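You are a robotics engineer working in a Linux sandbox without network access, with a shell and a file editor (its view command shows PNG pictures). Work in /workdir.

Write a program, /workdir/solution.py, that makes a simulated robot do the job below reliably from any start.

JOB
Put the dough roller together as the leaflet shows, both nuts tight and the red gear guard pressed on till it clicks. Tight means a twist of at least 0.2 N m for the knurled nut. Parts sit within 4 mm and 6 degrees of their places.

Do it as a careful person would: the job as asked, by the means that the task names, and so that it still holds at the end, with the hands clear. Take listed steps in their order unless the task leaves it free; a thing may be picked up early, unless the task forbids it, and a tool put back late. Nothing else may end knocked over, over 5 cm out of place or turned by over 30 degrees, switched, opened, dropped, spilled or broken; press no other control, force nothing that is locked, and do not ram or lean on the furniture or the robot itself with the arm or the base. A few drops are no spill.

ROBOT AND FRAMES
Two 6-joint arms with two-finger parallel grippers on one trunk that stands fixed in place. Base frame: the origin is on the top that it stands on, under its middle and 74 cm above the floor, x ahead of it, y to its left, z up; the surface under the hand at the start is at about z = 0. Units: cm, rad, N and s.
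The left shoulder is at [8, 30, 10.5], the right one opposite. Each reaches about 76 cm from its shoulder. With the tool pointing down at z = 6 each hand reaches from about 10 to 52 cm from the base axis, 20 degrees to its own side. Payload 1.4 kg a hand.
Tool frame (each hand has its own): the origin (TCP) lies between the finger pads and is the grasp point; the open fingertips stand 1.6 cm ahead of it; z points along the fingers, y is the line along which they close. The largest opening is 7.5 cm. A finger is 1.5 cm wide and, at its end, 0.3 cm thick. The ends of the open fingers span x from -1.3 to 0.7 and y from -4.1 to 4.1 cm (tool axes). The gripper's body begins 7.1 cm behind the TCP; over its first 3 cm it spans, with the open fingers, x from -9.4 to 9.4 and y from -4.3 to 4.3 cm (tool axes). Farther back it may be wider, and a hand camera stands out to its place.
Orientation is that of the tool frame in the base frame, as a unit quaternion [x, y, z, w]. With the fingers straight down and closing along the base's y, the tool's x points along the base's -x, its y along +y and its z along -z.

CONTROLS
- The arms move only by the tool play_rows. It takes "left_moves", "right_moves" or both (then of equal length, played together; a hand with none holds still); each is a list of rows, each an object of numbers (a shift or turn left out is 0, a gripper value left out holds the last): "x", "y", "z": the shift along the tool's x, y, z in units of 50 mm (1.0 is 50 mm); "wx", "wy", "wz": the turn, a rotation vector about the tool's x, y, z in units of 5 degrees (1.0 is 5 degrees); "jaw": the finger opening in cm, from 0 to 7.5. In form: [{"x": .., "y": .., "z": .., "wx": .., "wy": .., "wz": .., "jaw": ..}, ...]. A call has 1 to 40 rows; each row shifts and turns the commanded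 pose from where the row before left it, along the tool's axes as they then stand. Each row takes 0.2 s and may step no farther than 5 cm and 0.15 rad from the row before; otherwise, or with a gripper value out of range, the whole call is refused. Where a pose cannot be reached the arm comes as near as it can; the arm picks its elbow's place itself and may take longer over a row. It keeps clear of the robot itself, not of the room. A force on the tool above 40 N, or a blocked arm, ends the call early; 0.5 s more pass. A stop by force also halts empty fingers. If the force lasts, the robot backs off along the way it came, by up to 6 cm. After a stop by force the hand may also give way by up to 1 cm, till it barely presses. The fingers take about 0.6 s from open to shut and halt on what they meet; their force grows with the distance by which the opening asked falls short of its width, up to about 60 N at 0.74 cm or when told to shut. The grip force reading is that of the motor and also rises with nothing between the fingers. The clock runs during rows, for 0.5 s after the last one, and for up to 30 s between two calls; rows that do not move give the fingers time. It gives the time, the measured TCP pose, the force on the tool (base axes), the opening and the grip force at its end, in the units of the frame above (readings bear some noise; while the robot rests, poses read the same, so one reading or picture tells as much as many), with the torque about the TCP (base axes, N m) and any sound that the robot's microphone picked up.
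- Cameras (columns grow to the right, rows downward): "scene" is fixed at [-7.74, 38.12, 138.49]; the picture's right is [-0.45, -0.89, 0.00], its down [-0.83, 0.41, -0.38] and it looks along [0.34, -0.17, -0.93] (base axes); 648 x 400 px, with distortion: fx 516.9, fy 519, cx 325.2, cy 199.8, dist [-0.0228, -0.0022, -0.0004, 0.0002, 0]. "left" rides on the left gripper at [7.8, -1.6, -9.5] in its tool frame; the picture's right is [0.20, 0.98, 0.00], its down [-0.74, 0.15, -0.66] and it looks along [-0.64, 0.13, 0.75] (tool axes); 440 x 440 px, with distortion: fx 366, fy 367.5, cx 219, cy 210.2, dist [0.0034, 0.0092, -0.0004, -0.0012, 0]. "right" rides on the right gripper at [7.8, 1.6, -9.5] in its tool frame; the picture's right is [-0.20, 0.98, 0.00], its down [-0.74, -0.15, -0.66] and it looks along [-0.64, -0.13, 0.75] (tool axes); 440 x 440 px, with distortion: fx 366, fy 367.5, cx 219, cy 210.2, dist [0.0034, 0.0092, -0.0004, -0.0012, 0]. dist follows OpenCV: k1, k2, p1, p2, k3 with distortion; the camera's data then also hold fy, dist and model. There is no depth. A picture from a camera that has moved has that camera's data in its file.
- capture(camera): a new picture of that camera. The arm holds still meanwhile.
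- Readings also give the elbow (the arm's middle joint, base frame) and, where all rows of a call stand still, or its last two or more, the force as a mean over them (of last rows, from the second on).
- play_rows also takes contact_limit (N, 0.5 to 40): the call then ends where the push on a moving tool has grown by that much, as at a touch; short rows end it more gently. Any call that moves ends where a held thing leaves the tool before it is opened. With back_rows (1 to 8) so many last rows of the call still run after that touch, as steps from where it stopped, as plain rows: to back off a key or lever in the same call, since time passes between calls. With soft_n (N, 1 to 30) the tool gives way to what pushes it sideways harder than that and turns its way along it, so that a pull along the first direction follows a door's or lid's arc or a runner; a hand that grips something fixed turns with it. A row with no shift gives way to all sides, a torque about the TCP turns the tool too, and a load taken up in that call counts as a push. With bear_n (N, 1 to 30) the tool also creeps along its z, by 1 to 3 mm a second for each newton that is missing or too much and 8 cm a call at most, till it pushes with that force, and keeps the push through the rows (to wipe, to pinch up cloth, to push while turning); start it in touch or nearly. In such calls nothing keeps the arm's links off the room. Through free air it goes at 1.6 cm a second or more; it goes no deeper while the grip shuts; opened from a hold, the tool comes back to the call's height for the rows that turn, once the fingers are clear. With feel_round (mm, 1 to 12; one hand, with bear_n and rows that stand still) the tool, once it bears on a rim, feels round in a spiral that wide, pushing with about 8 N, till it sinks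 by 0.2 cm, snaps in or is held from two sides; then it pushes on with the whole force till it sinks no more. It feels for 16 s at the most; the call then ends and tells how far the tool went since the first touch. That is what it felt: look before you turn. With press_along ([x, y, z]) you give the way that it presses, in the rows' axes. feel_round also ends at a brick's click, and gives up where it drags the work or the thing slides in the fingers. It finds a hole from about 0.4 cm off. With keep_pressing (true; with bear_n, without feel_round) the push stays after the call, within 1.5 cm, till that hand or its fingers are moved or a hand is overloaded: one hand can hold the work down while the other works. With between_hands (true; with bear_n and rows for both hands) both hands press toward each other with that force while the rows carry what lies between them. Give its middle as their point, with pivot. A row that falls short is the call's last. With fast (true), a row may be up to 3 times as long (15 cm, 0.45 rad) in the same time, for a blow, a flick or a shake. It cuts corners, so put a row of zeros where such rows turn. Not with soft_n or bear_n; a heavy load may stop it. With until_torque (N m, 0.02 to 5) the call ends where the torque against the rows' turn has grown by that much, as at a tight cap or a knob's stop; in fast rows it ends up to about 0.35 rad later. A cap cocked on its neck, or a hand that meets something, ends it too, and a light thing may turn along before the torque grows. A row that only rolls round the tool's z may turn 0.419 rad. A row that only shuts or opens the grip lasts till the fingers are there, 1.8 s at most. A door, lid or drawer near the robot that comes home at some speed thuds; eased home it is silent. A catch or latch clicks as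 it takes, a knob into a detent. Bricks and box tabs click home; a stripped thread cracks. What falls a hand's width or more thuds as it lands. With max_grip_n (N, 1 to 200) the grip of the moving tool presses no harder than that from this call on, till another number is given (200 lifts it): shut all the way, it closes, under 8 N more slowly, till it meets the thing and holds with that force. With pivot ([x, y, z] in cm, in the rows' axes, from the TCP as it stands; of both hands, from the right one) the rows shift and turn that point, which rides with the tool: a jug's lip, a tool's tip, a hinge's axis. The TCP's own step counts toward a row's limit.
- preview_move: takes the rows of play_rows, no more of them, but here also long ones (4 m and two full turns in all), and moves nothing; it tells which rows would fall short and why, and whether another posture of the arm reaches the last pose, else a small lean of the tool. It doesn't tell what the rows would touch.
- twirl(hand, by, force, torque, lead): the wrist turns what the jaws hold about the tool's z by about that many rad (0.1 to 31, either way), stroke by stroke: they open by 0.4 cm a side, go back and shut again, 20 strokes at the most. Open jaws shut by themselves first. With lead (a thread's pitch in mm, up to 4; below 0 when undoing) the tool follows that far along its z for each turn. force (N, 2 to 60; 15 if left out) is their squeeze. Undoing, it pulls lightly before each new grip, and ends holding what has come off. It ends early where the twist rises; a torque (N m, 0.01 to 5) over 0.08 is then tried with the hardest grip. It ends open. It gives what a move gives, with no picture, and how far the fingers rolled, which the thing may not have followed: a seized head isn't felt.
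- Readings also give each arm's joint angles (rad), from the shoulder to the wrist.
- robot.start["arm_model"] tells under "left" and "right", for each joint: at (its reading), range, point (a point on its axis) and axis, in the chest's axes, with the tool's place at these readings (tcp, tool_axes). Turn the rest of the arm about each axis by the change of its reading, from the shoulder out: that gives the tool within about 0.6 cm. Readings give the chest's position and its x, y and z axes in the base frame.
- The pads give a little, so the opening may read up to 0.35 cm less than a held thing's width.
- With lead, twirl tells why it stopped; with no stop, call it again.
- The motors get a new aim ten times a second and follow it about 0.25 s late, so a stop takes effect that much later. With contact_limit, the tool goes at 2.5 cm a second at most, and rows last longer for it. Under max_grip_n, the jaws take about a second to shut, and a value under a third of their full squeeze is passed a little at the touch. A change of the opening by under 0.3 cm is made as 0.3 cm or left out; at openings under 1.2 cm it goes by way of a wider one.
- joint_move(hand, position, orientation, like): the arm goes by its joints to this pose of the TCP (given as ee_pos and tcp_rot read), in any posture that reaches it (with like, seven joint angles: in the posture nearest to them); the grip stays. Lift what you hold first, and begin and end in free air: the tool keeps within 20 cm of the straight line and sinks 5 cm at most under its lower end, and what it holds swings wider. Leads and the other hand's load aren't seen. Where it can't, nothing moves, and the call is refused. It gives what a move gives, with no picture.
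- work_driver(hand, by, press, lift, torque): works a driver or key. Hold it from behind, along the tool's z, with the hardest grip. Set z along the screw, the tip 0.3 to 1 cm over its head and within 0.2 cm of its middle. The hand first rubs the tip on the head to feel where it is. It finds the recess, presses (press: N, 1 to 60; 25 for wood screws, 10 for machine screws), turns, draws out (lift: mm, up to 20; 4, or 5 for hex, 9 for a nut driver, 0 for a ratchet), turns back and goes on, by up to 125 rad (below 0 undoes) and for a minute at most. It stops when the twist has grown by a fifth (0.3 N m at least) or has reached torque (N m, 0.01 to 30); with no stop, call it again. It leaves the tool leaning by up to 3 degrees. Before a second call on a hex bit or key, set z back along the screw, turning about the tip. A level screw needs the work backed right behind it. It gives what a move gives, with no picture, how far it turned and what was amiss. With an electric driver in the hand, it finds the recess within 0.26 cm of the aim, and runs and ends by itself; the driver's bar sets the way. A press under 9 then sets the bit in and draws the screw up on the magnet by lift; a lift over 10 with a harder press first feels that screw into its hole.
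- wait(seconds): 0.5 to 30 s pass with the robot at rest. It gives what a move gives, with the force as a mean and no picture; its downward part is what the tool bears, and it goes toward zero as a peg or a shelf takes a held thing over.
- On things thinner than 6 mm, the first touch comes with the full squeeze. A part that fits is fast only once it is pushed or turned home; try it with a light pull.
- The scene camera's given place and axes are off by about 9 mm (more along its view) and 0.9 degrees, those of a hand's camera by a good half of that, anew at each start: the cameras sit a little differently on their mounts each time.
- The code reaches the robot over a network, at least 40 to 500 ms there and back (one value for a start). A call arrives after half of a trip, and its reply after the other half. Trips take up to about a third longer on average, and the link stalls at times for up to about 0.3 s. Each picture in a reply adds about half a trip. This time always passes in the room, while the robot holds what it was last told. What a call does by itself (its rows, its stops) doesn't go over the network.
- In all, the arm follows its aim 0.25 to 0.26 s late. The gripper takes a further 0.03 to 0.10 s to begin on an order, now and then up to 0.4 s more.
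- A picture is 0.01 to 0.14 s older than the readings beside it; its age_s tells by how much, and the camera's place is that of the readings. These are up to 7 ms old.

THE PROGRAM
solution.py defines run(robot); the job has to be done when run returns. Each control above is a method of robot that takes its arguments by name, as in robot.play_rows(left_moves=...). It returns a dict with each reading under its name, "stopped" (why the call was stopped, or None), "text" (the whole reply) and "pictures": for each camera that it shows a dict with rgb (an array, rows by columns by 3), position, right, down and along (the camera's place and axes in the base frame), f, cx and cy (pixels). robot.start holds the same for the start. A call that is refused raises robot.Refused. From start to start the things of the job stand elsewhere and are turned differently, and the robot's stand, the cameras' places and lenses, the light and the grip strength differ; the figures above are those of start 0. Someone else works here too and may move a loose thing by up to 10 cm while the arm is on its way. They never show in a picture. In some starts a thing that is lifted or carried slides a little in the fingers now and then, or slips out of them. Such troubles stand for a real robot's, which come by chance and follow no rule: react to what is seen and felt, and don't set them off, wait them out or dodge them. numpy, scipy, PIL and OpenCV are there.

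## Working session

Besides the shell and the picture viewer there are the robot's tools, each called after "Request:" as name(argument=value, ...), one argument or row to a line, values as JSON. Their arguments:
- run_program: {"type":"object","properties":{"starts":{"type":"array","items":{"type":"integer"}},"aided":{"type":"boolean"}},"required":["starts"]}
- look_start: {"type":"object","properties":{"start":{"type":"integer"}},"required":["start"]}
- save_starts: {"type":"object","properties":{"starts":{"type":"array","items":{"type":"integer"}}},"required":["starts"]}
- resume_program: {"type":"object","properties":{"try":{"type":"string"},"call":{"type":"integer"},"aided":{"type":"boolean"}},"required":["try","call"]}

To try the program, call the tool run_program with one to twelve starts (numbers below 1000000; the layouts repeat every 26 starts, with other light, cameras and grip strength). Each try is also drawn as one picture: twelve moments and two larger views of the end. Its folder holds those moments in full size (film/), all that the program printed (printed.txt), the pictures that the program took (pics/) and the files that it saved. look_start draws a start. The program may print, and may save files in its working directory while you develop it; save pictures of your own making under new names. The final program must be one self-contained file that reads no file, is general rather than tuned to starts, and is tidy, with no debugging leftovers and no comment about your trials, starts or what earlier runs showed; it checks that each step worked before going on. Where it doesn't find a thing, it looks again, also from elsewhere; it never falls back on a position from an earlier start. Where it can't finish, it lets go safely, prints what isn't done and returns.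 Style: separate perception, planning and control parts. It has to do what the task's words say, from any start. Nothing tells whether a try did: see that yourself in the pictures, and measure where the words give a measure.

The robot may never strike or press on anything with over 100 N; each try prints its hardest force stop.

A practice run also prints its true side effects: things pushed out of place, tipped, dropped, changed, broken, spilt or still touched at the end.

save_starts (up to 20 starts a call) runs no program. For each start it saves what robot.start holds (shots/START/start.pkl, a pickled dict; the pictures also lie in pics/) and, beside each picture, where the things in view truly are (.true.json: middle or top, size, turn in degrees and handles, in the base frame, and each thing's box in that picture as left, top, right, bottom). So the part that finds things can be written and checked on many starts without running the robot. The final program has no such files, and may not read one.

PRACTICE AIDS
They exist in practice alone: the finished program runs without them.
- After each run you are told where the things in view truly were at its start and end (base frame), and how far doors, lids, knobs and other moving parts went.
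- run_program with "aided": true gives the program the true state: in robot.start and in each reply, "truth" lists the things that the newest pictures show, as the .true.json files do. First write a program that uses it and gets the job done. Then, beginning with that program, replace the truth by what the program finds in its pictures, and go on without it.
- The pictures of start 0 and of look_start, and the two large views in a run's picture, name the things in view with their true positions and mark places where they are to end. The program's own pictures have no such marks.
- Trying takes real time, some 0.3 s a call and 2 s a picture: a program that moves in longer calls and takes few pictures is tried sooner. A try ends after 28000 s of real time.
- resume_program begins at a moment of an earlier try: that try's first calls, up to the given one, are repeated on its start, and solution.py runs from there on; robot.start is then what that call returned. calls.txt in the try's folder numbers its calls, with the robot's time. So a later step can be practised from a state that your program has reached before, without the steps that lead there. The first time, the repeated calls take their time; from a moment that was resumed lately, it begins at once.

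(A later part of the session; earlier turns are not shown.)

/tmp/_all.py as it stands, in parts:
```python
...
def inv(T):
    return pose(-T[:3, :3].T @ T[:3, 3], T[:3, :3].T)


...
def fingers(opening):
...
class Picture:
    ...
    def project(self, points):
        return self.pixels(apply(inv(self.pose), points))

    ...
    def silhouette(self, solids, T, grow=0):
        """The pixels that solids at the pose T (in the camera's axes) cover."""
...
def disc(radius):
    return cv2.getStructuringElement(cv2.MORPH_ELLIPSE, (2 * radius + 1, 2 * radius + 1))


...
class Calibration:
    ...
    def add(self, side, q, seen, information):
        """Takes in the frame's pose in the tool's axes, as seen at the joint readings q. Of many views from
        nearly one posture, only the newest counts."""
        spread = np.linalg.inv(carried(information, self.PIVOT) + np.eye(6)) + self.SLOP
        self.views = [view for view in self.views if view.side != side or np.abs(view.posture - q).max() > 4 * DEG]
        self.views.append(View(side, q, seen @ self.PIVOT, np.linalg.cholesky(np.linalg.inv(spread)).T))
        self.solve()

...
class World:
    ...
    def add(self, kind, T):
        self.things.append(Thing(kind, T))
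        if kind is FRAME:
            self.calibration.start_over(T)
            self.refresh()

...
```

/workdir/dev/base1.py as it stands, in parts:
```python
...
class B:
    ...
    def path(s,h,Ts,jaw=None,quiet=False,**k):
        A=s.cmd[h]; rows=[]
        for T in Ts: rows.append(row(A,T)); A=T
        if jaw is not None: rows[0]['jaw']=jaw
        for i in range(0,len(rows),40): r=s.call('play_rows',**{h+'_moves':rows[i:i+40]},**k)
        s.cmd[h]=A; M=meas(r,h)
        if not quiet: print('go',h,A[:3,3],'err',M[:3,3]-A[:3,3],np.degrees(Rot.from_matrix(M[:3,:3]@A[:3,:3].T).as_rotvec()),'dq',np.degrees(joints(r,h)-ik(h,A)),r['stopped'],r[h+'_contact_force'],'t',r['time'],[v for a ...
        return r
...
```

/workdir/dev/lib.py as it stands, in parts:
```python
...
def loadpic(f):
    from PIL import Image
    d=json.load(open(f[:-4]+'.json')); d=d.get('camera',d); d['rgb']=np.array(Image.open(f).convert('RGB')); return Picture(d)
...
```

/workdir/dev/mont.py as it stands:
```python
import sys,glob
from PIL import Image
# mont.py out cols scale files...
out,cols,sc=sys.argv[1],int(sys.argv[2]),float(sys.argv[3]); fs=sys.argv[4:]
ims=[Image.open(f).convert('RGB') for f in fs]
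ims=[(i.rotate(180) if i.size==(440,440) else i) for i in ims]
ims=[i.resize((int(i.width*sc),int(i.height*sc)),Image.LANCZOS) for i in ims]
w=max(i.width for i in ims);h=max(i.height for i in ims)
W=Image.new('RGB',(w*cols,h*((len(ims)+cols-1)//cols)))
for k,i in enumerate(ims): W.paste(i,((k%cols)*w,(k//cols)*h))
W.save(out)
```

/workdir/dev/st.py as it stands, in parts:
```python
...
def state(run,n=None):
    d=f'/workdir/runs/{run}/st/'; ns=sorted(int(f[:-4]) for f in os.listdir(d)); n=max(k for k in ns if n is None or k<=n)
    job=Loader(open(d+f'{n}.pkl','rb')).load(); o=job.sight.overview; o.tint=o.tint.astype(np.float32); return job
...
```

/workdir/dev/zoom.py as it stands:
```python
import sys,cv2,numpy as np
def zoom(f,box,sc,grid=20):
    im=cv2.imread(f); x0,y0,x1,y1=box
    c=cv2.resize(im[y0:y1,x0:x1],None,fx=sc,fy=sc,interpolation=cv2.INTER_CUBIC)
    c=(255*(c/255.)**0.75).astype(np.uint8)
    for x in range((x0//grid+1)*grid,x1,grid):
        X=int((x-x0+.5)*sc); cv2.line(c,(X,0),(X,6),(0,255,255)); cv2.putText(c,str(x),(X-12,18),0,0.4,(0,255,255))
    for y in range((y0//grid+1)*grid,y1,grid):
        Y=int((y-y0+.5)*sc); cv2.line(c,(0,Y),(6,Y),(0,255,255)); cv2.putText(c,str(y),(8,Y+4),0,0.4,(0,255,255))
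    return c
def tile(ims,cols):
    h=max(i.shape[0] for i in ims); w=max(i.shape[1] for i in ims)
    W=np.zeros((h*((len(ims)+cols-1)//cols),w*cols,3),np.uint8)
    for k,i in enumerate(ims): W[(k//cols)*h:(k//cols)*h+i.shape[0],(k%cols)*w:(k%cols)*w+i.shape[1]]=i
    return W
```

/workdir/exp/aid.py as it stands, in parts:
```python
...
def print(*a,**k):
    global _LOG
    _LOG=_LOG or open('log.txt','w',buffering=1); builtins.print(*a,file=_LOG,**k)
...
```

```bash
cd /workdir && cat src/d_tints.py; cat dev/st.py; ls runs/038_start80; head -60 runs/038_start80/log.txt
```

```text
# ======================================================================================
# Perception: finding things by their paint and outline
# ======================================================================================

# A pixel's tint is its brightness, warmth and yellowness, as logarithms and less those of the table around it.
# For each paint: its mean tint, the spreads, and how brightness and yellowness rise with warmth.
PAINTS = {
    'table': ((0.0, 0.0, 0.0), (0.06, 0.045, 0.009), (-1.3, 0.07)),
    'shade': ((-0.2, 0.02, 0.0), (0.2, 0.05, 0.011), (-1.0, 0.08)),
    'wood': ((0.08, 0.12, -0.01), (0.11, 0.045, 0.01), (-0.5, 0.1)),
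    'brown': ((-0.63, 0.15, -0.05), (0.22, 0.09, 0.023), (-1.1, 0.1)),
    'brass': ((-0.42, 0.53, 0.17), (0.19, 0.33, 0.027), (-0.74, 0.3)),
    'red': ((-0.59, 0.56, -0.42), (0.18, 0.24, 0.12), (-0.5, 0.0)),
    'blue': ((-0.4, -1.0, -0.11), (0.2, 0.2, 0.022), (0.86, 0.0)),
    'black': ((-1.1, -0.27, -0.06), (0.32, 0.19, 0.022), (0.0, 0.15)),
    'steel': ((0.03, -0.36, -0.05), (0.26, 0.12, 0.016), (-1.2, 0.13)),
    'white': ((0.33, -0.44, -0.055), (0.16, 0.07, 0.012), (-1.6, 0.1))}
BARE_TABLE, BARE_BASE = {'table': 0.75, 'shade': 0.25}, {'blue': 0.6, 'white': 0.2, 'table': 0.1, 'shade': 0.1}


def tints_of(picture):
    """The picture's tints. The table is the most common warm colour, and the light on it changes slowly."""
    r, g, b = np.moveaxis(np.log(cv2.GaussianBlur(picture.rgb.astype(np.float32), (0, 0), 0.6) + 4), -1, 0)
    tint = np.stack([(r + g + b) / 3, r - b, g - (r + b) / 2], -1)
    warm = (np.abs(tint[..., 1] - 0.65) < 0.27) & (np.abs(tint[..., 2] - 0.08) < 0.07) & (picture.veil == 0)
    tint -= np.median(tint[warm], 0) if warm.sum() > 200 else np.float32([4.85, 0.62, 0.08])
    for spread, tolerance in ((40, 0.14), (14, 0.07)):
        weight = warm * np.exp(-0.5 * ((tint / np.float32([0.3, tolerance, 0.025])) ** 2).sum(-1))
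        sums = cv2.GaussianBlur(np.dstack([tint * weight[..., None], weight]), (0, 0), spread)
        tint -= sums[..., :3] / (sums[..., 3:] + 0.01)
    return tint


def paint_scores(tint, ground=BARE_TABLE):
    """For each paint, the log odds of each pixel against its showing whatever else. `around` is for the bare ground."""
    density = {}
    for paint, (mean, spread, (brighter, yellower)) in PAINTS.items():
        off = tint - np.float32(mean)
        off -= off[..., 1:2] * np.float32([brighter, 0, yellower])
        density[paint] = (1 + ((off / np.float32(spread)) ** 2).sum(-1) / 8) ** -5.5 / float(np.prod(spread))
    bare = sum(share * density[paint] for paint, share in ground.items())
    anything = bare + 0.01 * sum(density.values()) + 0.05
    return {paint: np.log(np.clip(value / anything, 0.1, 50)) for paint, value in {**density, 'around': bare}.items()}


def table_outline(picture, tint, known):
    """The corners of the table that the robot stands on, as far as a picture from above shows it."""
    bare = cv2.morphologyEx(((paint_scores(tint)['around'] > -0.7) & known).astype(np.uint8), cv2.MORPH_OPEN, disc(4))
    patch = cv2.connectedComponents(bare)[1]
    rows, columns = np.nonzero(bare)
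    places = picture.on_plane(np.c_[columns, rows])[:, :2]
    own = np.isin(patch[rows, columns], patch[rows, columns][np.linalg.norm(places - [25, 0], axis=1) < 50])
    return cv2.convexHull(places[own].astype(np.float32))[:, 0]


def depth_within(outline, places):
    """How far places on the table's plane lie inside a convex outline."""
    sides = ConvexHull(outline).equations
    return -(places[..., :2] @ sides[:, :2].T + sides[:, 2]).max(-1)


@dataclass(eq=False)
class Find:
    """`score` sums the log odds over the thing's area, `quality` is their mean, and `seen` is the share of it in view."""
    kind: Kind
    pose: np.ndarray
    score: float = 0.0
    quality: float = 0.0
    seen: float = 0.0


class Finder:
    """Finds things in a picture's tints, leaving out the pixels that other things have claimed. They lie within an
    outline, on the table or on the frame's base."""

    GOOD, BAND = 0.55, 4

    def __init__(self, picture, tint, known, outline, on_base=False):
        self.picture, self.outline, self.on_base = picture, outline, on_base
        self.scores = paint_scores(tint, BARE_BASE if on_base else BARE_TABLE)
        self.scores['known'] = np.ones_like(self.scores['around'])
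        grid = np.stack(np.meshgrid(*(np.arange(0, n, 2) for n in picture.size)), -1)
        within = depth_within(outline, picture.on_plane(grid.reshape(-1, 2), BASE_TOP * on_base)).reshape(grid.shape[:2]) > 0
        self.leave_out(~(known & within.repeat(2, 0).repeat(2, 1)))
        self.scores['around'][self.scores['known'] == 0] = -0.6
        self.leave_out(np.pad(np.zeros(picture.size[::-1] - 2, bool), 1, constant_values=True))

    def leave_out(self, mask):
        for scores in self.scores.values():
            scores[mask] = 0

    def claim(self, thing):
        grow, solids = 5 if thing.kind is LEAFLET else 2, thing.kind.shape.solids + thing.kind.behind[:1]
        if self.on_base and thing.kind is FRAME:
            solids = solids[1:]
        self.leave_out(self.picture.silhouette(solids, self.picture.local(thing.pose), grow) > 0)

    def scale_at(self, point):
        return self.picture.focal[0] / max(8.0, np.linalg.norm(point - self.picture.pose[:3, 3]))

    def stamp(self, kind, T):
        """A corner pixel, and from there on what share of each pixel the thing's paints and a band around it cover."""
        solids = kind.shape.solids
        corners = apply(T, kind.shape.corners)
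        pixels = self.picture.project(corners).clip(-0.3 * self.picture.size, 1.3 * self.picture.size)
        corner = np.floor(pixels.min(0)).astype(int) - self.BAND
        size = np.ceil(pixels.max(0)).astype(int) + self.BAND + 1 - corner
        cuts = np.cumsum([len(solid.corners) for solid in solids])[:-1]
        outlines = np.split(np.round(((pixels - corner) * 3 + 1) * 4).astype(np.int32), cuts)
        paints, canvas = list(dict.fromkeys(solid.paint for solid in solids)), np.zeros(3 * size[::-1], np.uint8)
        for k in np.argsort([heights.max() for heights in np.split(corners[:, 2], cuts)]):
            cv2.fillConvexPoly(canvas, cv2.convexHull(outlines[k]), 1 + paints.index(solids[k].paint), shift=2)
        masks = {paint: cv2.resize(np.float32(canvas == k + 1), size, interpolation=cv2.INTER_AREA) for k, paint in enumerate(paints)}
        whole = sum(masks.values())
        masks['around'] = cv2.dilate(whole, disc(self.BAND - 1)) - cv2.dilate(whole, disc(1))
        return corner, masks, whole

    def match(self, kind, T, reach):
        """The best place within `reach` cm for a thing turned as in T."""
        middle = apply(T, kind.shape.middle)
        scale = self.scale_at(middle)
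        reach = int(np.ceil(reach * scale))
        corner, masks, whole = self.stamp(kind, T)
        size = np.array(whole.shape[::-1])
        centre = corner + (size - 1) / 2
        scores = sum(cv2.matchTemplate(cv2.getRectSubPix(self.scores[paint], size + 2 * reach, centre), mask, cv2.TM_CCORR)
                     for paint, mask in masks.items())
        shift = np.array(cv2.minMaxLoc(scores)[3]) - reach
        moved = self.picture.on_plane([self.picture.project(middle) + shift], middle[2])[0]
        seen, area = (cv2.getRectSubPix(self.scores['known'], size, centre + shift) * whole).sum(), whole.sum() + 1e-6
        return Find(kind, shifted(T, moved - middle), scores.max() / scale ** 2, scores.max() / max(seen, 0.5 * area), seen / area)

    def finds_at(self, kind, pixel, reach, rests):
        """For each way of lying, the turn and place near a pixel that fit best; the best first."""
        finds = []
        for rest in rests:
            middle = apply(rest, kind.shape.middle)
            place = self.picture.on_plane([pixel], middle[2] + BASE_TOP * self.on_base)[0]
            start, step = shifted(rest, place - middle), min(20 * DEG, 1.8 / kind.shape.radius)
            best = max((self.match(kind, turned(start, place, yaw), reach) for yaw in np.arange(0, kind.period(rest), step)),
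                       key=lambda find: find.score)
            for turn in (step / 2, step / 4):
                best = max((self.match(kind, turned(best.pose, apply(best.pose, kind.shape.middle), yaw), 0.8) for yaw in (0, -turn, turn)),
                           key=lambda find: find.score)
            best.score *= 1.0 if rest is kind.usual[0] else 0.9
            finds.append(best)
        return sorted(finds, key=lambda find: -find.score)

    def spots(self, kind):
        """The few pixels around which the most of a kind's main paint lies."""
        shape, scale = kind.shape, self.scale_at(self.picture.on_plane([self.picture.size / 2])[0])
        paint = np.maximum(self.scores[shape.solids[0].paint], 0)
        amount = cv2.GaussianBlur(paint, (0, 0), 0.3 * scale * (shape.high - shape.low)[:2].min())
        window = np.ones([2 * int(0.4 * scale * shape.radius) + 3] * 2, np.uint8)
        rows, columns = np.nonzero((amount == cv2.dilate(amount, window)) & (amount > 0.25))
        strongest = np.argsort(-amount[rows, columns])[:int(np.clip(30 / shape.radius, 1, 5))]
        return list(zip(columns[strongest], rows[strongest]))

    def is_likely(self, find, refuted):
        """A part is not believed at the table's edge or where it has been refuted, and less readily the more often it has."""
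        misses = [distance(thing.pose, find.pose)[0] for thing in refuted if thing.kind is find.kind]
        on_table = not find.kind.grips or depth_within(self.outline, find.pose[:3, 3]) > 1.5
        return on_table and min(misses, default=np.inf) > 1.5 and find.quality > self.GOOD + 0.4 * min(len(misses), 2)

    def search(self, wanted, tumbled, refuted=()):
        """Finds as many of the wanted kinds as it can, big things first. The tumbled kinds may lie any way up."""
        wanted, found = list(wanted), []
        for group in BY_SIZE:
            finds = {}
            while kinds := [kind for kind in group if kind in wanted]:
                finds = {(kind, spot): self.match(kind, finds[kind, spot].pose, 0.5) if (kind, spot) in finds else
                         self.finds_at(kind, spot, 0.55 * kind.shape.radius + 0.3, kind.ways if kind in tumbled else kind.usual[:1])[0]
                         for kind in kinds for spot in self.spots(kind)}
                good = [find for find in finds.values() if self.is_likely(find, refuted)]
                if not good:
                    break
                found.append(max(good, key=lambda find: find.score))
                wanted.remove(found[-1].kind)
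                self.claim(found[-1])
        return found
"""dev: load saved job states and pictures of a run (current src)"""
from lib import *
import re,copyreg
KINDS=[k for g in BY_SIZE for k in g]; FLAT=[s for g in STAGES for s in g]; STATIC=KINDS+FLAT+[g for k in KINDS for g in k.grips+k.turning]
class Loader(pickle.Unpickler):
    def persistent_load(s,i): return None if i=='spy' else STATIC[min(i,len(STATIC)-1)] if isinstance(i,int) else globals()[i[1:]]
    def find_class(s,m,n): return globals()[n] if n in globals() and m not in sys.modules else super().find_class(m,n)
def state(run,n=None):
    d=f'/workdir/runs/{run}/st/'; ns=sorted(int(f[:-4]) for f in os.listdir(d)); n=max(k for k in ns if n is None or k<=n)
    job=Loader(open(d+f'{n}.pkl','rb')).load(); o=job.sight.overview; o.tint=o.tint.astype(np.float32); return job
def picfile(run,n):
    caps=[int(l.split()[0]) for l in open(f'/workdir/runs/{run}/calls.txt') if 'capture' in l]
    fs=[f for f in sorted(glob.glob(f'/workdir/runs/{run}/pics/*.png'),key=lambda f:int(os.path.basename(f).split('_')[0])) if not os.path.basename(f).startswith('000')]
    return fs[caps.index(n)]
def handpic(run,n,job,opening):
    f=picfile(run,n); p=loadpic(f); p.side=side=f[:-4].split('_')[-1]; S=job.sight
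    p.read=p.pose@inv(S.given[side]); p.q=posture_for(side,p.read); p.pose=job.world.calibration.true_tool(side,p.q)@S.mounts[side]
    p.veil=p.silhouette(fingers(round(opening,1)).solids,inv(S.mounts[side]),3); p.veil[385:]=1
    return p
def nums(s): return np.array([float(x) for x in re.findall(r'-?\d+\.?\d*',s)])
def helds(run,name):
    """(call, hold pose, width) of the held pictures of a kind"""
    kind=None
    for l in open(f'/workdir/runs/{run}/log.txt'):
        if l.startswith('=='): kind=name in l and 'carry' in l; w=float(l.split()[-1]) if kind else 0
        elif kind and ' held True' in l:
            v=nums(l[l.index('['):]); yield int(l.split()[0][1:]),pose(v[:3],rot_of(np.radians(v[3:]))),w
def lies(T): return np.r_[T[:3,3],np.degrees([yaw_of(T),tilt_of(T)])].round(1)
calls.txt
film
film.png
log.txt
ov
pics
printed.txt
solution.py
st
  #0 + leaflet [  64.9   22.7   -0.  -101.1    0. ]
  #0 + frame [26.9  7.8 -0.  94.7  0. ]
  #0 + plate [ 51.6 -20.1  -0.    9.2   0. ]
  #0 + plate [49.8 11.7 -0.  64.3  0. ]
  #0 + handwheel roll [ 42.6  39.    4.6 -96.3   0. ]
  #0 + plain roll [ 44.3 -18.7   4.6   0.    0. ]
  #0 + roll rest [38.2 39.7  0.  84.5  0. ]
  #0 + plate rest [44.6 -9.9 -0.  90.9  0. ]
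  #0 + rolling pin [ 65.6 -42.8   0.   -1.2   0. ]
  #0 + cap [ 30.6 -13.   -0.  100.    0. ]
  #0 + tall bearing [ 20.5 -26.5  -0.   65.    0. ]
  #0 + short bearing [58.2 -5.6 -0.  10.   0. ]
  #0 + short bearing [ 10.7 -16.9  -0.  165.    0. ]
  #0 + tall bearing [12.7 -8.3 -0.  10.   0. ]
  #0 + nut [24.3 46.3 -0.  10.   0. ]
  #0 + cap [ 41.4 -21.1  -0.   40.    0. ]
  #0 + nut [20.5 39.5 -0.  10.   0. ]
  #5 + leaflet [  64.6   22.7   -0.  -101.1    0. ]
  #5 + frame [26.9  7.8 -0.  94.7  0. ]
  #5 + plate [ 51.6 -20.1  -0.    9.2   0. ]
  #5 + plate [49.8 11.7 -0.  64.3  0. ]
  #5 + handwheel roll [ 42.6  39.2   4.6 -96.3   0. ]
  #5 + plain roll [ 33.6  40.2   4.6 -95.6   0. ]
  #5 + guard [55.2 28.3 -0.  30.9  0. ]
  #5 + roll rest [38.2 39.7  0.  84.5  0. ]
  #5 + plate rest [44.6 -9.9 -0.  90.9  0. ]
  #5 + rolling pin [ 66.9 -43.    0.    0.    0. ]
  #5 + cap [ 30.6 -13.   -0.  100.    0. ]
  #5 + cap [ 41.7 -20.9  -0.   35.    0. ]
  #5 + tall bearing [ 20.5 -26.5  -0.   65.    0. ]
  #5 + short bearing [58.2 -5.6 -0.  10.   0. ]
  #5 + short bearing [ 10.7 -16.9  -0.  165.    0. ]
  #5 + tall bearing [12.4 -8.3 -0.  10.   0. ]
  #5 + nut [24.3 46.3 -0.  10.   0. ]
  #5 + nut [ 20.5  39.5  -0.  -10.    0. ]
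SAVED 5 t20 cpu 16
  #8 frame l 0.66/1304 [27.   7.7  0.  94.8  0. ]
  #10 frame l 0.64/1273 [26.8  7.7  0.  93.9  0.1]
  #12 frame l 0.66/1160 [26.8  7.7  0.  93.7  0.2]
  #14 recognise short bearing False 0.62/418 UNFACED [ 10.7 -16.9  -0.  165.    0. ] 
  #16 recognise short bearing False 0.56/502 UNFACED [ 10.7 -16.9  -0.  165.    0. ] 
  #16 - short bearing [ 10.7 -16.9  -0.  165.    0. ]
Setback: the short bearing is not where it was
  #16 free_hands False
SAVED 18 t72 cpu 35
  #21 frame r 0.65/1252 [26.9  7.8  0.  94.2  0. ]
  #23 frame r 0.69/1216 [27.   7.8  0.1 94.4  0.1]
  #25 frame r 0.66/1232 [27.   7.8 -0.  94.5  0.1]
  #27 recognise short bearing True 0.63/472  [58.3 -6.1 -0.1 10.   0.7] 
== #27 t101 carry short bearing right cost 11.8 stop from [58.3 -6.1 -0.1 10.   0.7] to [ 30.  -20.   -0.   57.4   0. ] grip [ -1.8   0.    2.    0.  150.    0. ] 3.6
  #29 thing short bearing True 0.65/409 [58.2 -5.7 -0.1 10.6  0.3]
  #32 settle miss [0.   0.06 0.36] () [ 0.9  1.5 -0.7]
  #34 r {'max_grip_n': 200}  [56.66, -5.77, 2.07] F [1.5, 0.5, 0.2] M [-0.04, 0.02, 0.0] o 3.55 
  #35 felt miss [-0.38 -0.17 -0.84] [-0.9  0.7 -1.8]
  #36 held True 0.62/326 [  -0.38   -0.      2.65    1.12 -149.68   -0.12]
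  #38 held True 0.59/326 [  -0.38   -0.      2.65    1.12 -149.68   -0.12]
  #40 r {'contact_limit': 6} STOP:row 8 (right hand): touch [29.7, -21.15, 1.97] F [2.9, 0.8, 1.9] M [-0.03, 0.06, -0.04] o 3.55 
  #41 r {'contact_limit': 6} STOP:row 2 (right hand): touch [29.69, -21.08, 1.96] F [1.0, -0.3, 0.5] M [0.0, 0.07, -0.04] o 3.55 
SAVED 43 t131 cpu 59
  #46 recognise short bearing True 0.60/476  [ 30.4 -20.   -0.1  56.6   1.3] 
```

View /workdir/runs/038_start80/ov/14.jpg

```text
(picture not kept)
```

```bash
cd /workdir/dev && cat lib.py | head -30; cat > _t.py <<'E'
from st import *
import collections
def mode(p):
    r,g,b=np.moveaxis(np.log(cv2.GaussianBlur(p.rgb.astype(np.float32),(0,0),0.6)+4),-1,0)
    t=np.stack([(r+g+b)/3,r-b,g-(r+b)/2],-1)[:280].reshape(-1,3)
    H,e=np.histogramdd(t[:,1:],bins=(np.arange(0.2,1.4,0.03),np.arange(-0.15,0.3,0.01)))
    H=cv2.GaussianBlur(H,(0,0),1)
    i,j=np.unravel_index(H.argmax(),H.shape)
    sel=(np.abs(t[:,1]-e[0][i]-.015)<0.06)&(np.abs(t[:,2]-e[1][j]-.005)<0.02)
    return np.median(t[sel],0).round(2)
rows=[]
for d in sorted(glob.glob('/workdir/shots/*'))+sorted(glob.glob('/workdir/runs/03[2-8]_start*')):
    out=[]
    for cam in('scene','left','right'):
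        f=glob.glob(d+f'/pics/000_{cam}.png')
        if not f: continue
        out.append(mode(loadpic(f[0])))
    if len(out)==3: rows.append((os.path.basename(d),np.array(out)))
A=np.array([r[1] for r in rows])
print(len(A))
for c in range(3):
    print(np.percentile(A[:,c],[0,5,50,95,100],axis=0).T)
for n,a in rows:
    if (np.abs(a[:,1]-0.65)>0.2).any() or (np.abs(a[:,2]-0.08)>0.05).any(): print(n,a.tolist())
E
python _t.py | cut -c1-200
```

```text
"""dev: loads the src modules as one namespace, plus log helpers"""
import glob,pickle,sys,json,time,os
os.environ.setdefault('OMP_NUM_THREADS','1'); os.environ.setdefault('OPENBLAS_NUM_THREADS','1')
import types,linecache
_src=''.join(open(f).read() for f in sorted(glob.glob('/workdir/src/*.py')))
open('/tmp/_all.py','w').write(_src)
exec(compile(_src,'/tmp/_all.py','exec'),globals())
sys.path.insert(0,'/workdir/dev')
from zoom import tile
np.set_printoptions(precision=3,suppress=True,linewidth=200)
def meas(r,h): return pose(r[h+'_ee_pos'],Rotation.from_quat(r[h+'_tcp_rot']).as_matrix())
def qread(r,h): return np.array(r[h+'_joint angles'])[[0,1,3,4,5,6]]
def loadlog(d):
    L=pickle.load(open(glob.glob(f'/workdir/runs/{d}*/log.pkl')[0],'rb')); out=[]; last=L[0][2]; prev=last
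    for k,(n,a,r) in enumerate(L):
        if 'left_ee_pos' in r: prev=last; last=r
        for h,s in (r.get('pictures') or {}).items():
            p=Picture(s); p.hand=h; p.read=last; p.prev=prev; p.truth=r.get('truth'); p.k=k; p.run=d; out.append(p)
    return out
def draw(pic,items,sc=2,boxx=None,every=1,base=None):
    im=cv2.resize((255*((pic.rgb if base is None else base)[...,::-1]/255.)**0.8).astype(np.uint8),None,fx=sc,fy=sc,interpolation=cv2.INTER_CUBIC)
    for it in items:
        sh,T=it[:2]; f=EdgeFitter(pic,sh,it[2] if len(it)>2 else ()); i=f.in_view(T)[::every]
        if not len(i): continue
        uv,n=f.layout(T,i); d,w=f.offsets(uv,n,1.0)
        for (u,v),ww in zip((uv+.5)*sc-.5,w): cv2.circle(im,(int(u*16),int(v*16)),12,(0,255,0) if ww>.4 else (0,0,255),-1,cv2.LINE_AA,4)
    if boxx is not None: x0,y0,x1,y1=[int(max(0,b)*sc) for b in boxx]; im=im[y0:y1,x0:x1]
    return im
def closeup(p,sh,T,size=300,items=None,pad=8):
    uv=p.pixels(apply(T,sh.corners)); c=(uv.min(0)+uv.max(0))/2; r=min(p.size.min()/2,np.ptp(uv,axis=0).max()/2+pad); c=np.clip(c,r,p.size-r)
84
[[4.38  4.61  4.7   4.908 5.03 ]
 [0.19  0.211 0.58  0.72  0.75 ]
 [0.    0.001 0.07  0.09  0.13 ]]
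[[ 4.48   4.65   4.84   4.98   5.1  ]
 [ 0.21   0.523  0.63   0.746  1.27 ]
 [-0.01   0.06   0.09   0.108  0.11 ]]
[[4.54  4.612 4.8   5.037 5.08 ]
 [0.23  0.523 0.63  0.72  0.79 ]
 [0.02  0.06  0.08  0.108 0.11 ]]
10 [[4.809999942779541, 0.27000001072883606, 0.03999999910593033], [4.849999904632568, 0.6399999856948853, 0.10999999940395355], [4.699999809265137, 0.6499999761581421, 0.10999999940395355]]
12 [[4.829999923706055, 0.20999999344348907, -0.0], [4.650000095367432, 0.7099999785423279, 0.05000000074505806], [4.880000114440918, 0.6399999856948853, 0.07999999821186066]]
13 [[5.03000020980835, 0.23000000417232513, 0.05000000074505806], [4.900000095367432, 0.75, 0.10000000149011612], [4.889999866485596, 0.7200000286102295, 0.10999999940395355]]
14 [[4.920000076293945, 0.27000001072883606, 0.009999999776482582], [4.769999980926514, 0.6000000238418579, 0.07999999821186066], [4.96999979019165, 0.5699999928474426, 0.07999999821186066]]
17 [[4.920000076293945, 0.2199999988079071, 0.0], [4.920000076293945, 0.6600000262260437, 0.07000000029802322], [4.900000095367432, 0.6600000262260437, 0.07000000029802322]]
19 [[4.679999828338623, 0.6000000238418579, 0.09000000357627869], [4.980000019073486, 0.5799999833106995, 0.05999999865889549], [5.019999980926514, 0.23000000417232513, 0.019999999552965164]]
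20 [[5.010000228881836, 0.1899999976158142, 0.029999999329447746], [4.920000076293945, 0.5699999928474426, 0.07999999821186066], [4.579999923706055, 0.6100000143051147, 0.09000000357627869]]
21 [[4.760000228881836, 0.2199999988079071, 0.0], [4.820000171661377, 0.20999999344348907, -0.009999999776482582], [4.619999885559082, 0.5699999928474426, 0.07000000029802322]]
24 [[4.900000095367432, 0.2199999988079071, 0.029999999329447746], [4.900000095367432, 0.5799999833106995, 0.10000000149011612], [4.989999771118164, 0.5699999928474426, 0.07999999821186066]]
25 [[4.699999809265137, 0.25, 0.019999999552965164], [4.909999847412109, 0.6100000143051147, 0.09000000357627869], [4.75, 0.6399999856948853, 0.07999999821186066]]
29 [[4.900000095367432, 0.2199999988079071, 0.03999999910593033], [4.920000076293945, 0.6299999952316284, 0.10000000149011612], [4.960000038146973, 0.699999988079071, 0.10000000149011612]]
34 [[4.690000057220459, 0.5400000214576721, 0.07999999821186066], [4.909999847412109, 0.23999999463558197, -0.009999999776482582], [4.809999942779541, 0.6100000143051147, 0.07000000029802322]]
36 [[4.849999904632568, 0.28999999165534973, 0.019999999552965164], [4.800000190734863, 0.6899999976158142, 0.07999999821186066], [4.789999961853027, 0.6700000166893005, 0.09000000357627869]]
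38 [[4.650000095367432, 0.20999999344348907, 0.029999999329447746], [4.78000020980835, 0.6200000047683716, 0.10000000149011612], [4.809999942779541, 0.6899999976158142, 0.09000000357627869]]
6 [[4.679999828338623, 0.20000000298023224, 0.03999999910593033], [4.900000095367432, 0.6600000262260437, 0.10000000149011612], [4.789999961853027, 0.6100000143051147, 0.10000000149011612]]
8 [[4.789999961853027, 0.3100000023841858, 0.0], [4.880000114440918, 0.6600000262260437, 0.07000000029802322], [4.699999809265137, 0.6299999952316284, 0.07000000029802322]]
032_start29 [[4.900000095367432, 0.2199999988079071, 0.03999999910593033], [4.920000076293945, 0.6299999952316284, 0.10000000149011612], [4.960000038146973, 0.699999988079071, 0.10000000149011612]]
035_start48 [[4.78000020980835, 0.23000000417232513, 0.05000000074505806], [4.679999828338623, 0.699999988079071, 0.09000000357627869], [4.610000133514404, 0.6299999952316284, 0.10999999940395355]]
035_start51 [[4.769999980926514, 0.27000001072883606, 0.009999999776482582], [4.690000057220459, 0.699999988079071, 0.07999999821186066], [4.920000076293945, 0.7200000286102295, 0.07000000029802322]]
035_start52 [[4.909999847412109, 0.2199999988079071, 0.019999999552965164], [4.809999942779541, 0.6000000238418579, 0.07000000029802322], [4.789999961853027, 0.7200000286102295, 0.05999999865889549]]
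035_start83 [[4.769999980926514, 0.3100000023841858, -0.0], [4.730000019073486, 0.6700000166893005, 0.07000000029802322], [4.789999961853027, 0.6299999952316284, 0.07000000029802322]]
036_start109 [[4.71999979019165, 0.28999999165534973, 0.029999999329447746], [4.670000076293945, 0.6600000262260437, 0.09000000357627869], [4.670000076293945, 0.7799999713897705, 0.07999999821186066]]
036_start86 [[4.670000076293945, 0.28999999165534973, 0.019999999552965164], [4.860000133514404, 0.6700000166893005, 0.07999999821186066], [4.539999961853027, 0.6700000166893005, 0.07999999821186066]]
037_start222 [[4.849999904632568, 0.5699999928474426, 0.10000000149011612], [4.739999771118164, 0.8799999952316284, 0.07000000029802322], [5.079999923706055, 0.6399999856948853, 0.09000000357627869]]
037_start228 [[4.900000095367432, 0.23000000417232513, 0.019999999552965164], [4.900000095367432, 0.6100000143051147, 0.10999999940395355], [4.860000133514404, 0.6100000143051147, 0.09000000357627869]
038_start135 [[4.739999771118164, 0.25999999046325684, 0.009999999776482582], [4.690000057220459, 0.6399999856948853, 0.07999999821186066], [4.809999942779541, 0.6399999856948853, 0.07999999821186066]
038_start56 [[4.690000057220459, 0.20000000298023224, 0.019999999552965164], [4.840000152587891, 0.6000000238418579, 0.10000000149011612], [4.690000057220459, 0.6100000143051147, 0.09000000357627869]]
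038_start71 [[4.78000020980835, 0.23999999463558197, 0.019999999552965164], [5.099999904632568, 0.6200000047683716, 0.07999999821186066], [5.019999980926514, 0.3700000047683716, 0.019999999552965164]]
038_start80 [[4.829999923706055, 0.2800000011920929, 0.019999999552965164], [4.849999904632568, 1.2699999809265137, 0.0], [4.820000171661377, 0.6399999856948853, 0.07999999821186066]]
```

```bash
cd /workdir/dev && cat > _t.py <<'E'
from st import *
def logt(p):
    r,g,b=np.moveaxis(np.log(cv2.GaussianBlur(p.rgb.astype(np.float32),(0,0),0.6)+4),-1,0)
    return np.stack([(r+g+b)/3,r-b,g-(r+b)/2],-1)
def mode(t):
    H,e=np.histogramdd(t[:,1:],bins=(np.arange(-0.2,1.8,0.03),np.arange(-0.25,0.35,0.01)))
    H=cv2.GaussianBlur(H,(0,0),1)
    i,j=np.unravel_index(H.argmax(),H.shape)
    sel=(np.abs(t[:,1]-e[0][i]-.015)<0.06)&(np.abs(t[:,2]-e[1][j]-.005)<0.02)
    return np.median(t[sel],0)
rows=[]
seen=set()
for d in sorted(glob.glob('/workdir/shots/*'))+sorted(glob.glob('/workdir/runs/0*_start*')):
    n=int(re.findall(r'\d+$',d)[0])
    if n in seen or not os.path.exists(d+'/pics/000_scene.png'): continue
    seen.add(n); out=[]
    p=loadpic(d+'/pics/000_scene.png'); t=logt(p)
    g=np.array([(x,y,0) for x in np.arange(8,50,.5) for y in np.arange(-35,35,.5)]); uv=p.project(g).round().astype(int)
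    out+=list(mode(t[uv[:,1],uv[:,0]]))
    for cam in('left','right'):
        p=loadpic(d+f'/pics/000_{cam}.png'); t=logt(p)
        out+=list(mode(t[:280].reshape(-1,3)))+list(np.median(t[400:].reshape(-1,3),0))+[(p.rgb[:280,:,0]>250).mean()]
    rows.append((n,np.array(out)))
A=np.array([r[1] for r in rows]); print(len(A))
np.set_printoptions(precision=2)
print(np.percentile(A,[0,2,10,50,90,98,100],axis=0))
for n,a in rows:
    if abs(a[1]-.63)>.14 or abs(a[4]-.63)>.16 or abs(a[11]-.63)>.16: print(n,a)
for f in sorted(glob.glob('/workdir/runs/038_start80/pics/*_left.png'))[::4]:
    p=loadpic(f); t=logt(p); print(f[-14:],mode(t[:280].reshape(-1,3)),np.median(t[400:].reshape(-1,3),0),(p.rgb[:280,:,0]>250).mean().round(2))
E
python _t.py | cut -c1-200
```

```text
Traceback (most recent call last):
  File "/workdir/dev/_t.py", line 19, in <module>
    out+=list(mode(t[uv[:,1],uv[:,0]]))
                   ~^^^^^^^^^^^^^^^^^
IndexError: index 400 is out of bounds for axis 0 with size 400
```

```bash
cd /workdir/dev && sed -i 's/uv=p.project(g).round().astype(int)$/uv=p.project(g).round().astype(int); uv=uv[(uv>=0).all(1)\&(uv<p.size).all(1)]/' _t.py && python _t.py | cut -c1-200
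```

```text
81
[[ 4.4   0.5   0.05  4.46  0.21 -0.01  3.48  0.09 -0.09  0.    4.53  0.17  0.02  3.5   0.07 -0.01  0.  ]
 [ 4.56  0.51  0.05  4.58  0.4  -0.    3.59  0.11 -0.02  0.    4.57  0.31  0.03  3.64  0.11 -0.01  0.  ]
 [ 4.62  0.54  0.06  4.67  0.56  0.07  3.69  0.17 -0.    0.    4.67  0.56  0.07  3.72  0.19 -0.    0.  ]
 [ 4.71  0.62  0.08  4.84  0.63  0.08  3.88  0.27  0.02  0.    4.8   0.63  0.08  3.87  0.27  0.02  0.  ]
 [ 4.87  0.71  0.09  4.96  0.69  0.1   4.2   0.4   0.04  0.01  5.    0.71  0.1   4.18  0.47  0.05  0.  ]
 [ 4.93  0.74  0.1   5.03  0.85  0.11  4.49  0.54  0.05  0.02  5.06  0.76  0.11  4.55  0.53  0.08  0.  ]
 [ 4.94  0.74  0.13  5.11  1.28  0.11  4.54  0.97  0.07  0.18  5.1   0.78  0.11  4.79  0.55  0.08  0.27]]
19 [4.63 0.59 0.09 4.97 0.58 0.06 3.71 0.3  0.   0.   4.99 0.23 0.02 3.5  0.3  0.03 0.  ]
21 [ 4.67  0.65  0.06  4.86  0.21 -0.01  3.85  0.32 -0.    0.01  4.62  0.57  0.07  4.18  0.24  0.02  0.  ]
34 [ 4.69  0.53  0.08  4.85  0.25 -0.01  3.87  0.35  0.01  0.    4.8   0.62  0.07  3.92  0.53  0.06  0.  ]
61 [4.74 0.51 0.08 4.96 0.5  0.08 4.14 0.18 0.02 0.   4.81 0.47 0.08 3.72 0.07 0.01 0.  ]
219 [ 4.75  0.68  0.08  4.93  0.84  0.06  3.98  0.44 -0.02  0.01  4.91  0.78  0.06  3.99  0.4  -0.01  0.  ]
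222 [ 4.91  0.54  0.1   4.75  0.87  0.07  3.9   0.52 -0.    0.01  5.1   0.63  0.09  4.02  0.3   0.03  0.27]
227 [4.65 0.59 0.08 4.89 0.56 0.1  3.63 0.46 0.07 0.   4.92 0.17 0.03 4.6  0.51 0.08 0.  ]
71 [4.67 0.69 0.08 5.11 0.62 0.08 3.81 0.36 0.02 0.   5.04 0.36 0.02 3.7  0.45 0.02 0.  ]
80 [ 4.86  0.68  0.08  4.83  1.28  0.    3.83  0.97 -0.09  0.18  4.8   0.65  0.08  3.89  0.31  0.02  0.  ]
s/000_left.png [4.83 1.28 0.  ] [ 3.83  0.97 -0.09] 0.18
s/019_left.png [ 4.84  1.25 -0.  ] [ 3.84  0.97 -0.07] 0.3
s/111_left.png [ 4.88  0.81 -0.08] [ 4.01  0.86 -0.09] 0.14
s/136_left.png [ 4.83  1.27 -0.  ] [ 3.98  0.95 -0.07] 0.21
s/145_left.png [4.85 1.28 0.01] [ 3.9   0.95 -0.07] 0.16
s/164_left.png [4.88 1.25 0.  ] [ 4.05  0.95 -0.07] 0.35
s/196_left.png [ 4.85  1.23 -0.  ] [ 3.86  0.92 -0.07] 0.09
s/235_left.png [ 4.74  1.29 -0.01] [ 4.07  0.94 -0.07] 0.36
s/255_left.png [4.85 1.26 0.  ] [ 3.83  0.89 -0.09] 0.21
s/263_left.png [4.88 1.29 0.01] [ 3.97  0.99 -0.07] 0.34
s/276_left.png [4.82 1.25 0.  ] [ 3.79  0.99 -0.07] 0.08
s/301_left.png [ 4.75  1.26 -0.01] [ 3.8   0.98 -0.06] 0.14
s/348_left.png [ 4.79  1.25 -0.  ] [ 3.82  1.   -0.06] 0.2
s/378_left.png [4.84 1.25 0.  ] [ 3.87  0.98 -0.07] 0.28
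s/396_left.png [ 4.81  1.23 -0.  ] [ 3.74  1.02 -0.06] 0.1
s/434_left.png [ 4.79  1.25 -0.  ] [ 3.78  1.02 -0.06] 0.14
s/453_left.png [ 4.69  1.29 -0.  ] [ 3.98  0.97 -0.06] 0.27
s/466_left.png [ 4.92  0.8  -0.08] [ 3.77  1.   -0.07] 0.1
s/482_left.png [ 4.79  1.26 -0.  ] [ 3.82  1.   -0.06] 0.16
```

```bash
cd /workdir && sed -n 1,224p src/d_edges.py
```

```text
# ======================================================================================
# Perception: pictures, and fitting a shape's edges to them
# ======================================================================================

class Picture:
    """A camera's picture. `veil` marks the pixels in which the robot itself is in the way."""

    def __init__(self, shot):
        self.focal = np.array([shot['f'], shot.get('fy', shot['f'])])
        self.centre = np.array([shot['cx'], shot['cy']])
        self.lens = np.array(shot.get('dist', np.zeros(5)), float)
        self.pose = pose(shot['position'], orthonormal(np.c_[shot['right'], shot['down'], shot['along']]))
        self.rgb = np.asarray(shot['rgb'])
        self.size = np.array(self.rgb.shape[1::-1])
        self.smooth = cv2.GaussianBlur(self.rgb.astype(np.float32), (0, 0), 0.8)
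        self.slope_x = cv2.Scharr(self.smooth, -1, 1, 0) / 32
        self.slope_y = cv2.Scharr(self.smooth, -1, 0, 1) / 32
        self.grain = 1.5 + 0.03 * self.smooth.mean(-1)
        self.veil = np.zeros(self.rgb.shape[:2], np.uint8)

    def halved(self):
        small = Picture(dict(f=self.focal[0] / 2, fy=self.focal[1] / 2, cx=self.centre[0] / 2 - 0.25, cy=self.centre[1] / 2 - 0.25,
                             dist=self.lens, rgb=cv2.resize(self.rgb, self.size // 2, interpolation=cv2.INTER_AREA),
                             **dict(zip(('right', 'down', 'along', 'position'), self.pose[:3].T))))
        small.veil = self.veil[::2, ::2].copy()
        return small

    def local(self, T):
        return inv(self.pose) @ T

    def pixels(self, points):
        """Where points, given in the camera's axes, show."""
        depth = np.maximum(points[..., 2], 0.5)
        x, y = np.clip(points[..., 0] / depth, -2, 2), np.clip(points[..., 1] / depth, -2, 2)
        k1, k2, p1, p2, k3 = self.lens
        r = x * x + y * y
        gain = 1 + r * (k1 + r * (k2 + r * k3))
        return np.stack([x * gain + 2 * p1 * x * y + p2 * (r + 2 * x * x),
                         y * gain + p1 * (r + 2 * y * y) + 2 * p2 * x * y], -1) * self.focal + self.centre

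    def rays(self, pixels):
        matrix = np.array([[self.focal[0], 0, self.centre[0]], [0, self.focal[1], self.centre[1]], [0, 0, 1]])
        flat = cv2.undistortPoints(np.array(pixels, float).reshape(-1, 1, 2), matrix, self.lens).reshape(-1, 2)
        return np.c_[flat, np.ones(len(flat))]

    def project(self, points):
        return self.pixels(apply(inv(self.pose), points))

    def on_plane(self, pixels, height=0.0):
        rays = self.rays(pixels) @ self.pose[:3, :3].T
        return self.pose[:3, 3] + rays * (height - self.pose[2, 3]) / np.minimum(rays[:, 2:], -0.02)

    def shows(self, pixels, border=3):
        inside = ((pixels >= border) & (pixels <= self.size - 1 - border)).all(-1)
        column, row = np.moveaxis(np.clip(np.round(pixels), 0, self.size - 1).astype(int), -1, 0)
        return inside & (self.veil[row, column] == 0)

    def silhouette(self, solids, T, grow=0):
        """The pixels that solids at the pose T (in the camera's axes) cover."""
        mask = np.zeros_like(self.veil)
        for solid in solids:
            corners = apply(T, solid.corners)
            if corners[:, 2].max() > 1:
                hull = cv2.convexHull(np.round(self.pixels(corners) * 16).astype(np.int32))
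                cv2.fillConvexPoly(mask, hull, 1, shift=4)
        return cv2.dilate(mask, disc(grow)) if grow else mask

    def edge_maps(self):
        """For eight directions, how near each pixel is to an edge across that direction."""
        maps = []
        for a in np.arange(8) * np.pi / 8:
            across = np.linalg.norm(self.slope_x * np.cos(a) + self.slope_y * np.sin(a), axis=-1)
            along = np.linalg.norm(self.slope_y * np.cos(a) - self.slope_x * np.sin(a), axis=-1)
            edge = saturated(np.maximum(0, across - 1.5 * along) / self.grain) * (self.veil == 0)
            maps.append(cv2.GaussianBlur(edge.astype(np.float32), (0, 0), 2.0))
        return maps


def disc(radius):
    return cv2.getStructuringElement(cv2.MORPH_ELLIPSE, (2 * radius + 1, 2 * radius + 1))


def saturated(strength):
    return strength ** 2 / (1 + strength ** 2)


def sampled(image, pixels):
    return cv2.remap(image, pixels[..., 0].astype(np.float32), pixels[..., 1].astype(np.float32),
                     cv2.INTER_LINEAR, borderMode=cv2.BORDER_REPLICATE)


def firmness(*spreads):
    """The information matrix of a pose that is known to these spreads along and about its own axes."""
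    return np.diag(1 / np.array(spreads, float) ** 2)


def carried(information, D):
    """The information about a pose T, as information about the pose T @ D."""
    R, (x, y, z) = D[:3, :3], D[:3, 3]
    A = np.block([[R, np.array([[0, -z, y], [z, 0, -x], [-y, x, 0]]) @ R], [np.zeros((3, 3)), R]])
    return A.T @ information @ A


@dataclass
class Fit:
    pose: np.ndarray
    support: float = 0.0
    count: int = 0
    information: np.ndarray = field(default_factory=lambda: np.zeros((6, 6)))


class EdgeFitter:
    """Finds the pose of a shape, in the camera's axes, at which its edges lie on those of a picture."""

    def __init__(self, picture, shape, screens=(), keep=None):
        self.picture, self.shape, self.screens, self.keep = picture, shape, screens, keep

    def in_view(self, T):
        index = self.shape.seen_from(inv(T)[:3, 3])
        points = apply(T, self.shape.points[index])
        index = index[(points[:, 2] > 2) & self.picture.shows(self.picture.pixels(points))]
        for screen, place in self.screens:
            local = inv(place)
            index = index[~screen.hides(local[:3, 3], apply(local @ T, self.shape.points[index]), 0.1)]
        return self.keep(self, T, index) if self.keep else index

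    def layout(self, T, index):
        """The pixels of the edge points, and the directions across their edges."""
        points = apply(T, self.shape.points[index])
        pixels = self.picture.pixels(points)
        along = unit(self.picture.pixels(points + 0.01 * self.shape.tangents[index] @ T[:3, :3].T) - pixels)
        return pixels, along[:, ::-1] * [-1, 1]

    def offsets(self, pixels, across, blur):
        """For each edge point, how far off the picture's edge lies, and how sure that is."""
        picture, reach = self.picture, max(2.5, 2.5 * blur)
        steps = np.arange(-reach, reach + 0.01, 0.5 if blur < 3 else 1.0)
        probes = pixels[:, None] + steps[None, :, None] * across[:, None]
        gx, gy = sampled(picture.slope_x, probes), sampled(picture.slope_y, probes)
        nx, ny = across[:, None, :1], across[:, None, 1:]
        slope, skew = np.linalg.norm(gx * nx + gy * ny, axis=-1), np.linalg.norm(gy * nx - gx * ny, axis=-1)
        point, k = np.nonzero((slope[:, 1:-1] > slope[:, :-2]) & (slope[:, 1:-1] >= slope[:, 2:]))
        before, peak, after = slope[point, k], slope[point, k + 1], slope[point, k + 2]
        at = steps[k + 1] + (steps[1] - steps[0]) * (before - after) / np.minimum(2 * (before - 2 * peak + after), -1e-6)
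        found = pixels[point] + at[:, None] * across[point]
        weight = saturated(np.maximum(0, peak - 2 * skew[point, k + 1]) / sampled(picture.grain, probes)[point, k + 1])
        weight *= np.exp(-0.5 * (at / blur) ** 2) * picture.shows(found)
        if blur <= 2 and len(point):
            rival = cKDTree(pixels).query(found)[1]
            nearest = np.abs(((found - pixels[rival]) * across[rival]).sum(1))
            weight *= np.exp(-2 * np.maximum(0, np.abs(at) - nearest) ** 2)
        total = np.bincount(point, weight, len(pixels))
        return np.bincount(point, weight * at, len(pixels)) / (total + 1e-9), total / (total + 0.15)

    def jacobian(self, T, index, across):
        points = apply(T, self.shape.points[index])
        scaled = across * self.picture.focal / points[:, 2:]
        shift = np.c_[scaled, -(scaled * points[:, :2]).sum(1) / points[:, 2]] @ T[:3, :3]
        return np.c_[shift, np.cross(self.shape.points[index], shift)]

    def slide(self, T, reach):
        """T, turned about the camera so that the edges as a whole shift to their best place within reach."""
        index = self.in_view(T)
        if len(index) < 10:
            return T
        pixels, across = self.layout(T, index)
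        bins = np.round(np.arctan2(across[:, 1], across[:, 0]) / np.pi * 8).astype(int) % 8
        score = np.zeros((2 * reach + 1, 2 * reach + 1), np.float32)
        padded = [np.pad(edges, reach) for edges in self.picture.edge_maps]
        for (column, row), k in zip(np.round(pixels).astype(int), bins):
            score += padded[k][row:row + 2 * reach + 1, column:column + 2 * reach + 1]
        shift = np.array(np.unravel_index(score.argmax(), score.shape)[::-1]) - reach
        before, after = unit(self.picture.rays([pixels.mean(0), pixels.mean(0) + shift]))
        return pose(R=rot_of(np.cross(before, after))) @ T

    def refine(self, T, expected, trust, blurs=(5, 3, 2, 1.4, 1, 0.8)):
        """Goes from T to the best fit, held toward the expected pose by the information matrix `trust`."""
        fit = Fit(T)
        for blur in blurs:
            index = self.in_view(T)
            if len(index) < 10:
                return Fit(T)
            for _ in range(3):
                pixels, across = self.layout(T, index)
                offset, sure = self.offsets(pixels, across, blur)
                J = self.jacobian(T, index, across)
                weighted = J * (sure / blur ** 2 / 4)[:, None]
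                information = weighted.T @ J
                T = nudged(T, np.linalg.solve(information + trust, weighted.T @ offset + trust @ step_to(T, expected)))
            fit = Fit(T, sure.mean(), len(index), information)
        return fit


def finger_outline(fitter, T, index):
    """Of the fingers' edge points, those on the outline of their front part."""
    pixels, across = fitter.layout(T, index)
    eye, free = inv(T)[:3, 3], np.zeros(len(index), bool)
    for s in (-1, 1):
        free |= fitter.shape.cast(eye, fitter.picture.rays(pixels + s * across) @ T[:3, :3])[1] < 0
    return index[free & (pixels[:, 1] < 345) & (fitter.shape.points[index, 2] > -4.6)]


MOUNT_TRUST = firmness(0.3, 0.3, 0.6, 0.006, 0.006, 0.006)


def finger_fit(picture, given, opening):
    """The tool's pose in the axes of its own camera, from the fingers in a picture."""
    fitter = EdgeFitter(picture, fingers(round(opening, 2)), keep=finger_outline)
    weak = carried(MOUNT_TRUST, inv(given)) / 4
    return fitter.refine(fitter.slide(inv(given), 22), inv(given), weak, (8, 5, 3, 2, 1.4, 1, 0.8))


def find_mount(given, fits):
    """The camera's true pose on the tool, from its given pose and several finger fits."""
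    total, pull = MOUNT_TRUST.copy(), np.zeros(6)
    for fit in fits:
        if fit.support > 0.6:
            information = carried(fit.information, inv(fit.pose))
            total += information
            pull += (information + MOUNT_TRUST / 4) @ step_to(given, inv(fit.pose))
    return nudged(given, np.linalg.solve(total, pull))
```

```bash
cd /workdir/dev && cat > _t2.py <<'E'
from st import *
def logt(p):
    r,g,b=np.moveaxis(np.log(cv2.GaussianBlur(p.rgb.astype(np.float32),(0,0),0.6)+4),-1,0)
    return np.stack([(r+g+b)/3,r-b,g-(r+b)/2],-1)
def mode(t,c):
    t=t[t[:,1]>c]
    H,e=np.histogramdd(t[:,1:],bins=(np.arange(-0.2,1.8,0.03),np.arange(-0.25,0.35,0.01)))
    H=cv2.GaussianBlur(H,(0,0),1)
    i,j=np.unravel_index(H.argmax(),H.shape)
    sel=(np.abs(t[:,1]-e[0][i]-.015)<0.06)&(np.abs(t[:,2]-e[1][j]-.005)<0.02)
    return np.median(t[sel],0)
rows=[]
seen=set()
job=state('038_start80',5)
for d in sorted(glob.glob('/workdir/shots/*'))+sorted(glob.glob('/workdir/runs/0*_start*')):
    n=int(re.findall(r'\d+$',d)[0])
    if n in seen or not os.path.exists(d+'/pics/000_scene.png'): continue
    seen.add(n)
    for cam in('left','right'):
        p=loadpic(d+f'/pics/000_{cam}.png'); t=logt(p)
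        m=p.silhouette(fingers(7.5).solids,inv(job.sight.given[cam]),0)
        m=cv2.erode(m,disc(8))>0
        f=np.median(t[m],0)
        tb=mode(t[:280].reshape(-1,3),0.42)
        rows.append((n,cam,np.r_[f,tb,tb-f,m.sum()]))
A=np.array([r[2] for r in rows]); print(len(A))
np.set_printoptions(precision=2)
print(np.percentile(A,[0,2,10,50,90,98,100],axis=0))
print(A.std(0))
for n,c,a in rows:
    if abs(a[4]-.63)>.14 or abs(a[7]-np.median(A[:,7]))>.1: print(n,c,a)
E
python _t2.py | cut -c1-200; python mont.py /tmp/m.png 3 1 ../runs/038_start80/pics/000_left.png ../runs/037_start222/pics/000_left.png ../runs/038_start80/pics/000_right.png
```

```text
162
[[    3.36     0.11    -0.08     4.46     0.47     0.       0.81     0.19     0.04 40984.  ]
 [    3.51     0.14    -0.01     4.57     0.53     0.06     0.85     0.23     0.05 40984.  ]
 [    3.63     0.21    -0.       4.67     0.56     0.07     0.91     0.26     0.06 40984.  ]
 [    3.81     0.31     0.02     4.82     0.63     0.08     1.       0.32     0.07 41098.  ]
 [    3.99     0.41     0.04     4.97     0.71     0.1      1.11     0.38     0.08 41212.  ]
 [    4.07     0.47     0.05     5.04     0.78     0.11     1.23     0.4      0.08 41212.  ]
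 [    4.14     1.02     0.05     5.11     1.28     0.11     1.38     0.43     0.09 41212.  ]]
[  0.14   0.1    0.02   0.12   0.08   0.01   0.09   0.05   0.01 114.  ]
20 right [    3.47     0.42     0.04     4.56     0.62     0.09     1.09     0.19     0.06 40984.  ]
33 left [    3.73     0.46     0.03     4.77     0.68     0.08     1.04     0.22     0.05 41212.  ]
6 right [    3.69     0.4      0.05     4.78     0.62     0.1      1.08     0.22     0.05 40984.  ]
7 right [    3.75     0.14     0.01     4.61     0.56     0.08     0.86     0.43     0.07 40984.  ]
109 right [    3.7      0.45     0.02     4.68     0.77     0.08     0.99     0.32     0.07 40984.  ]
61 right [    3.79     0.11     0.01     4.81     0.47     0.08     1.01     0.36     0.07 40984.  ]
219 left [    4.08     0.47    -0.02     4.93     0.84     0.06     0.84     0.37     0.08 41212.  ]
219 right [    3.96     0.44    -0.01     4.91     0.78     0.06     0.96     0.34     0.08 40984.  ]
222 left [    3.82     0.65     0.       4.75     0.87     0.07     0.93     0.22     0.06 41212.  ]
80 left [    3.78     1.02    -0.08     4.83     1.28     0.       1.05     0.26     0.09 41212.  ]
```

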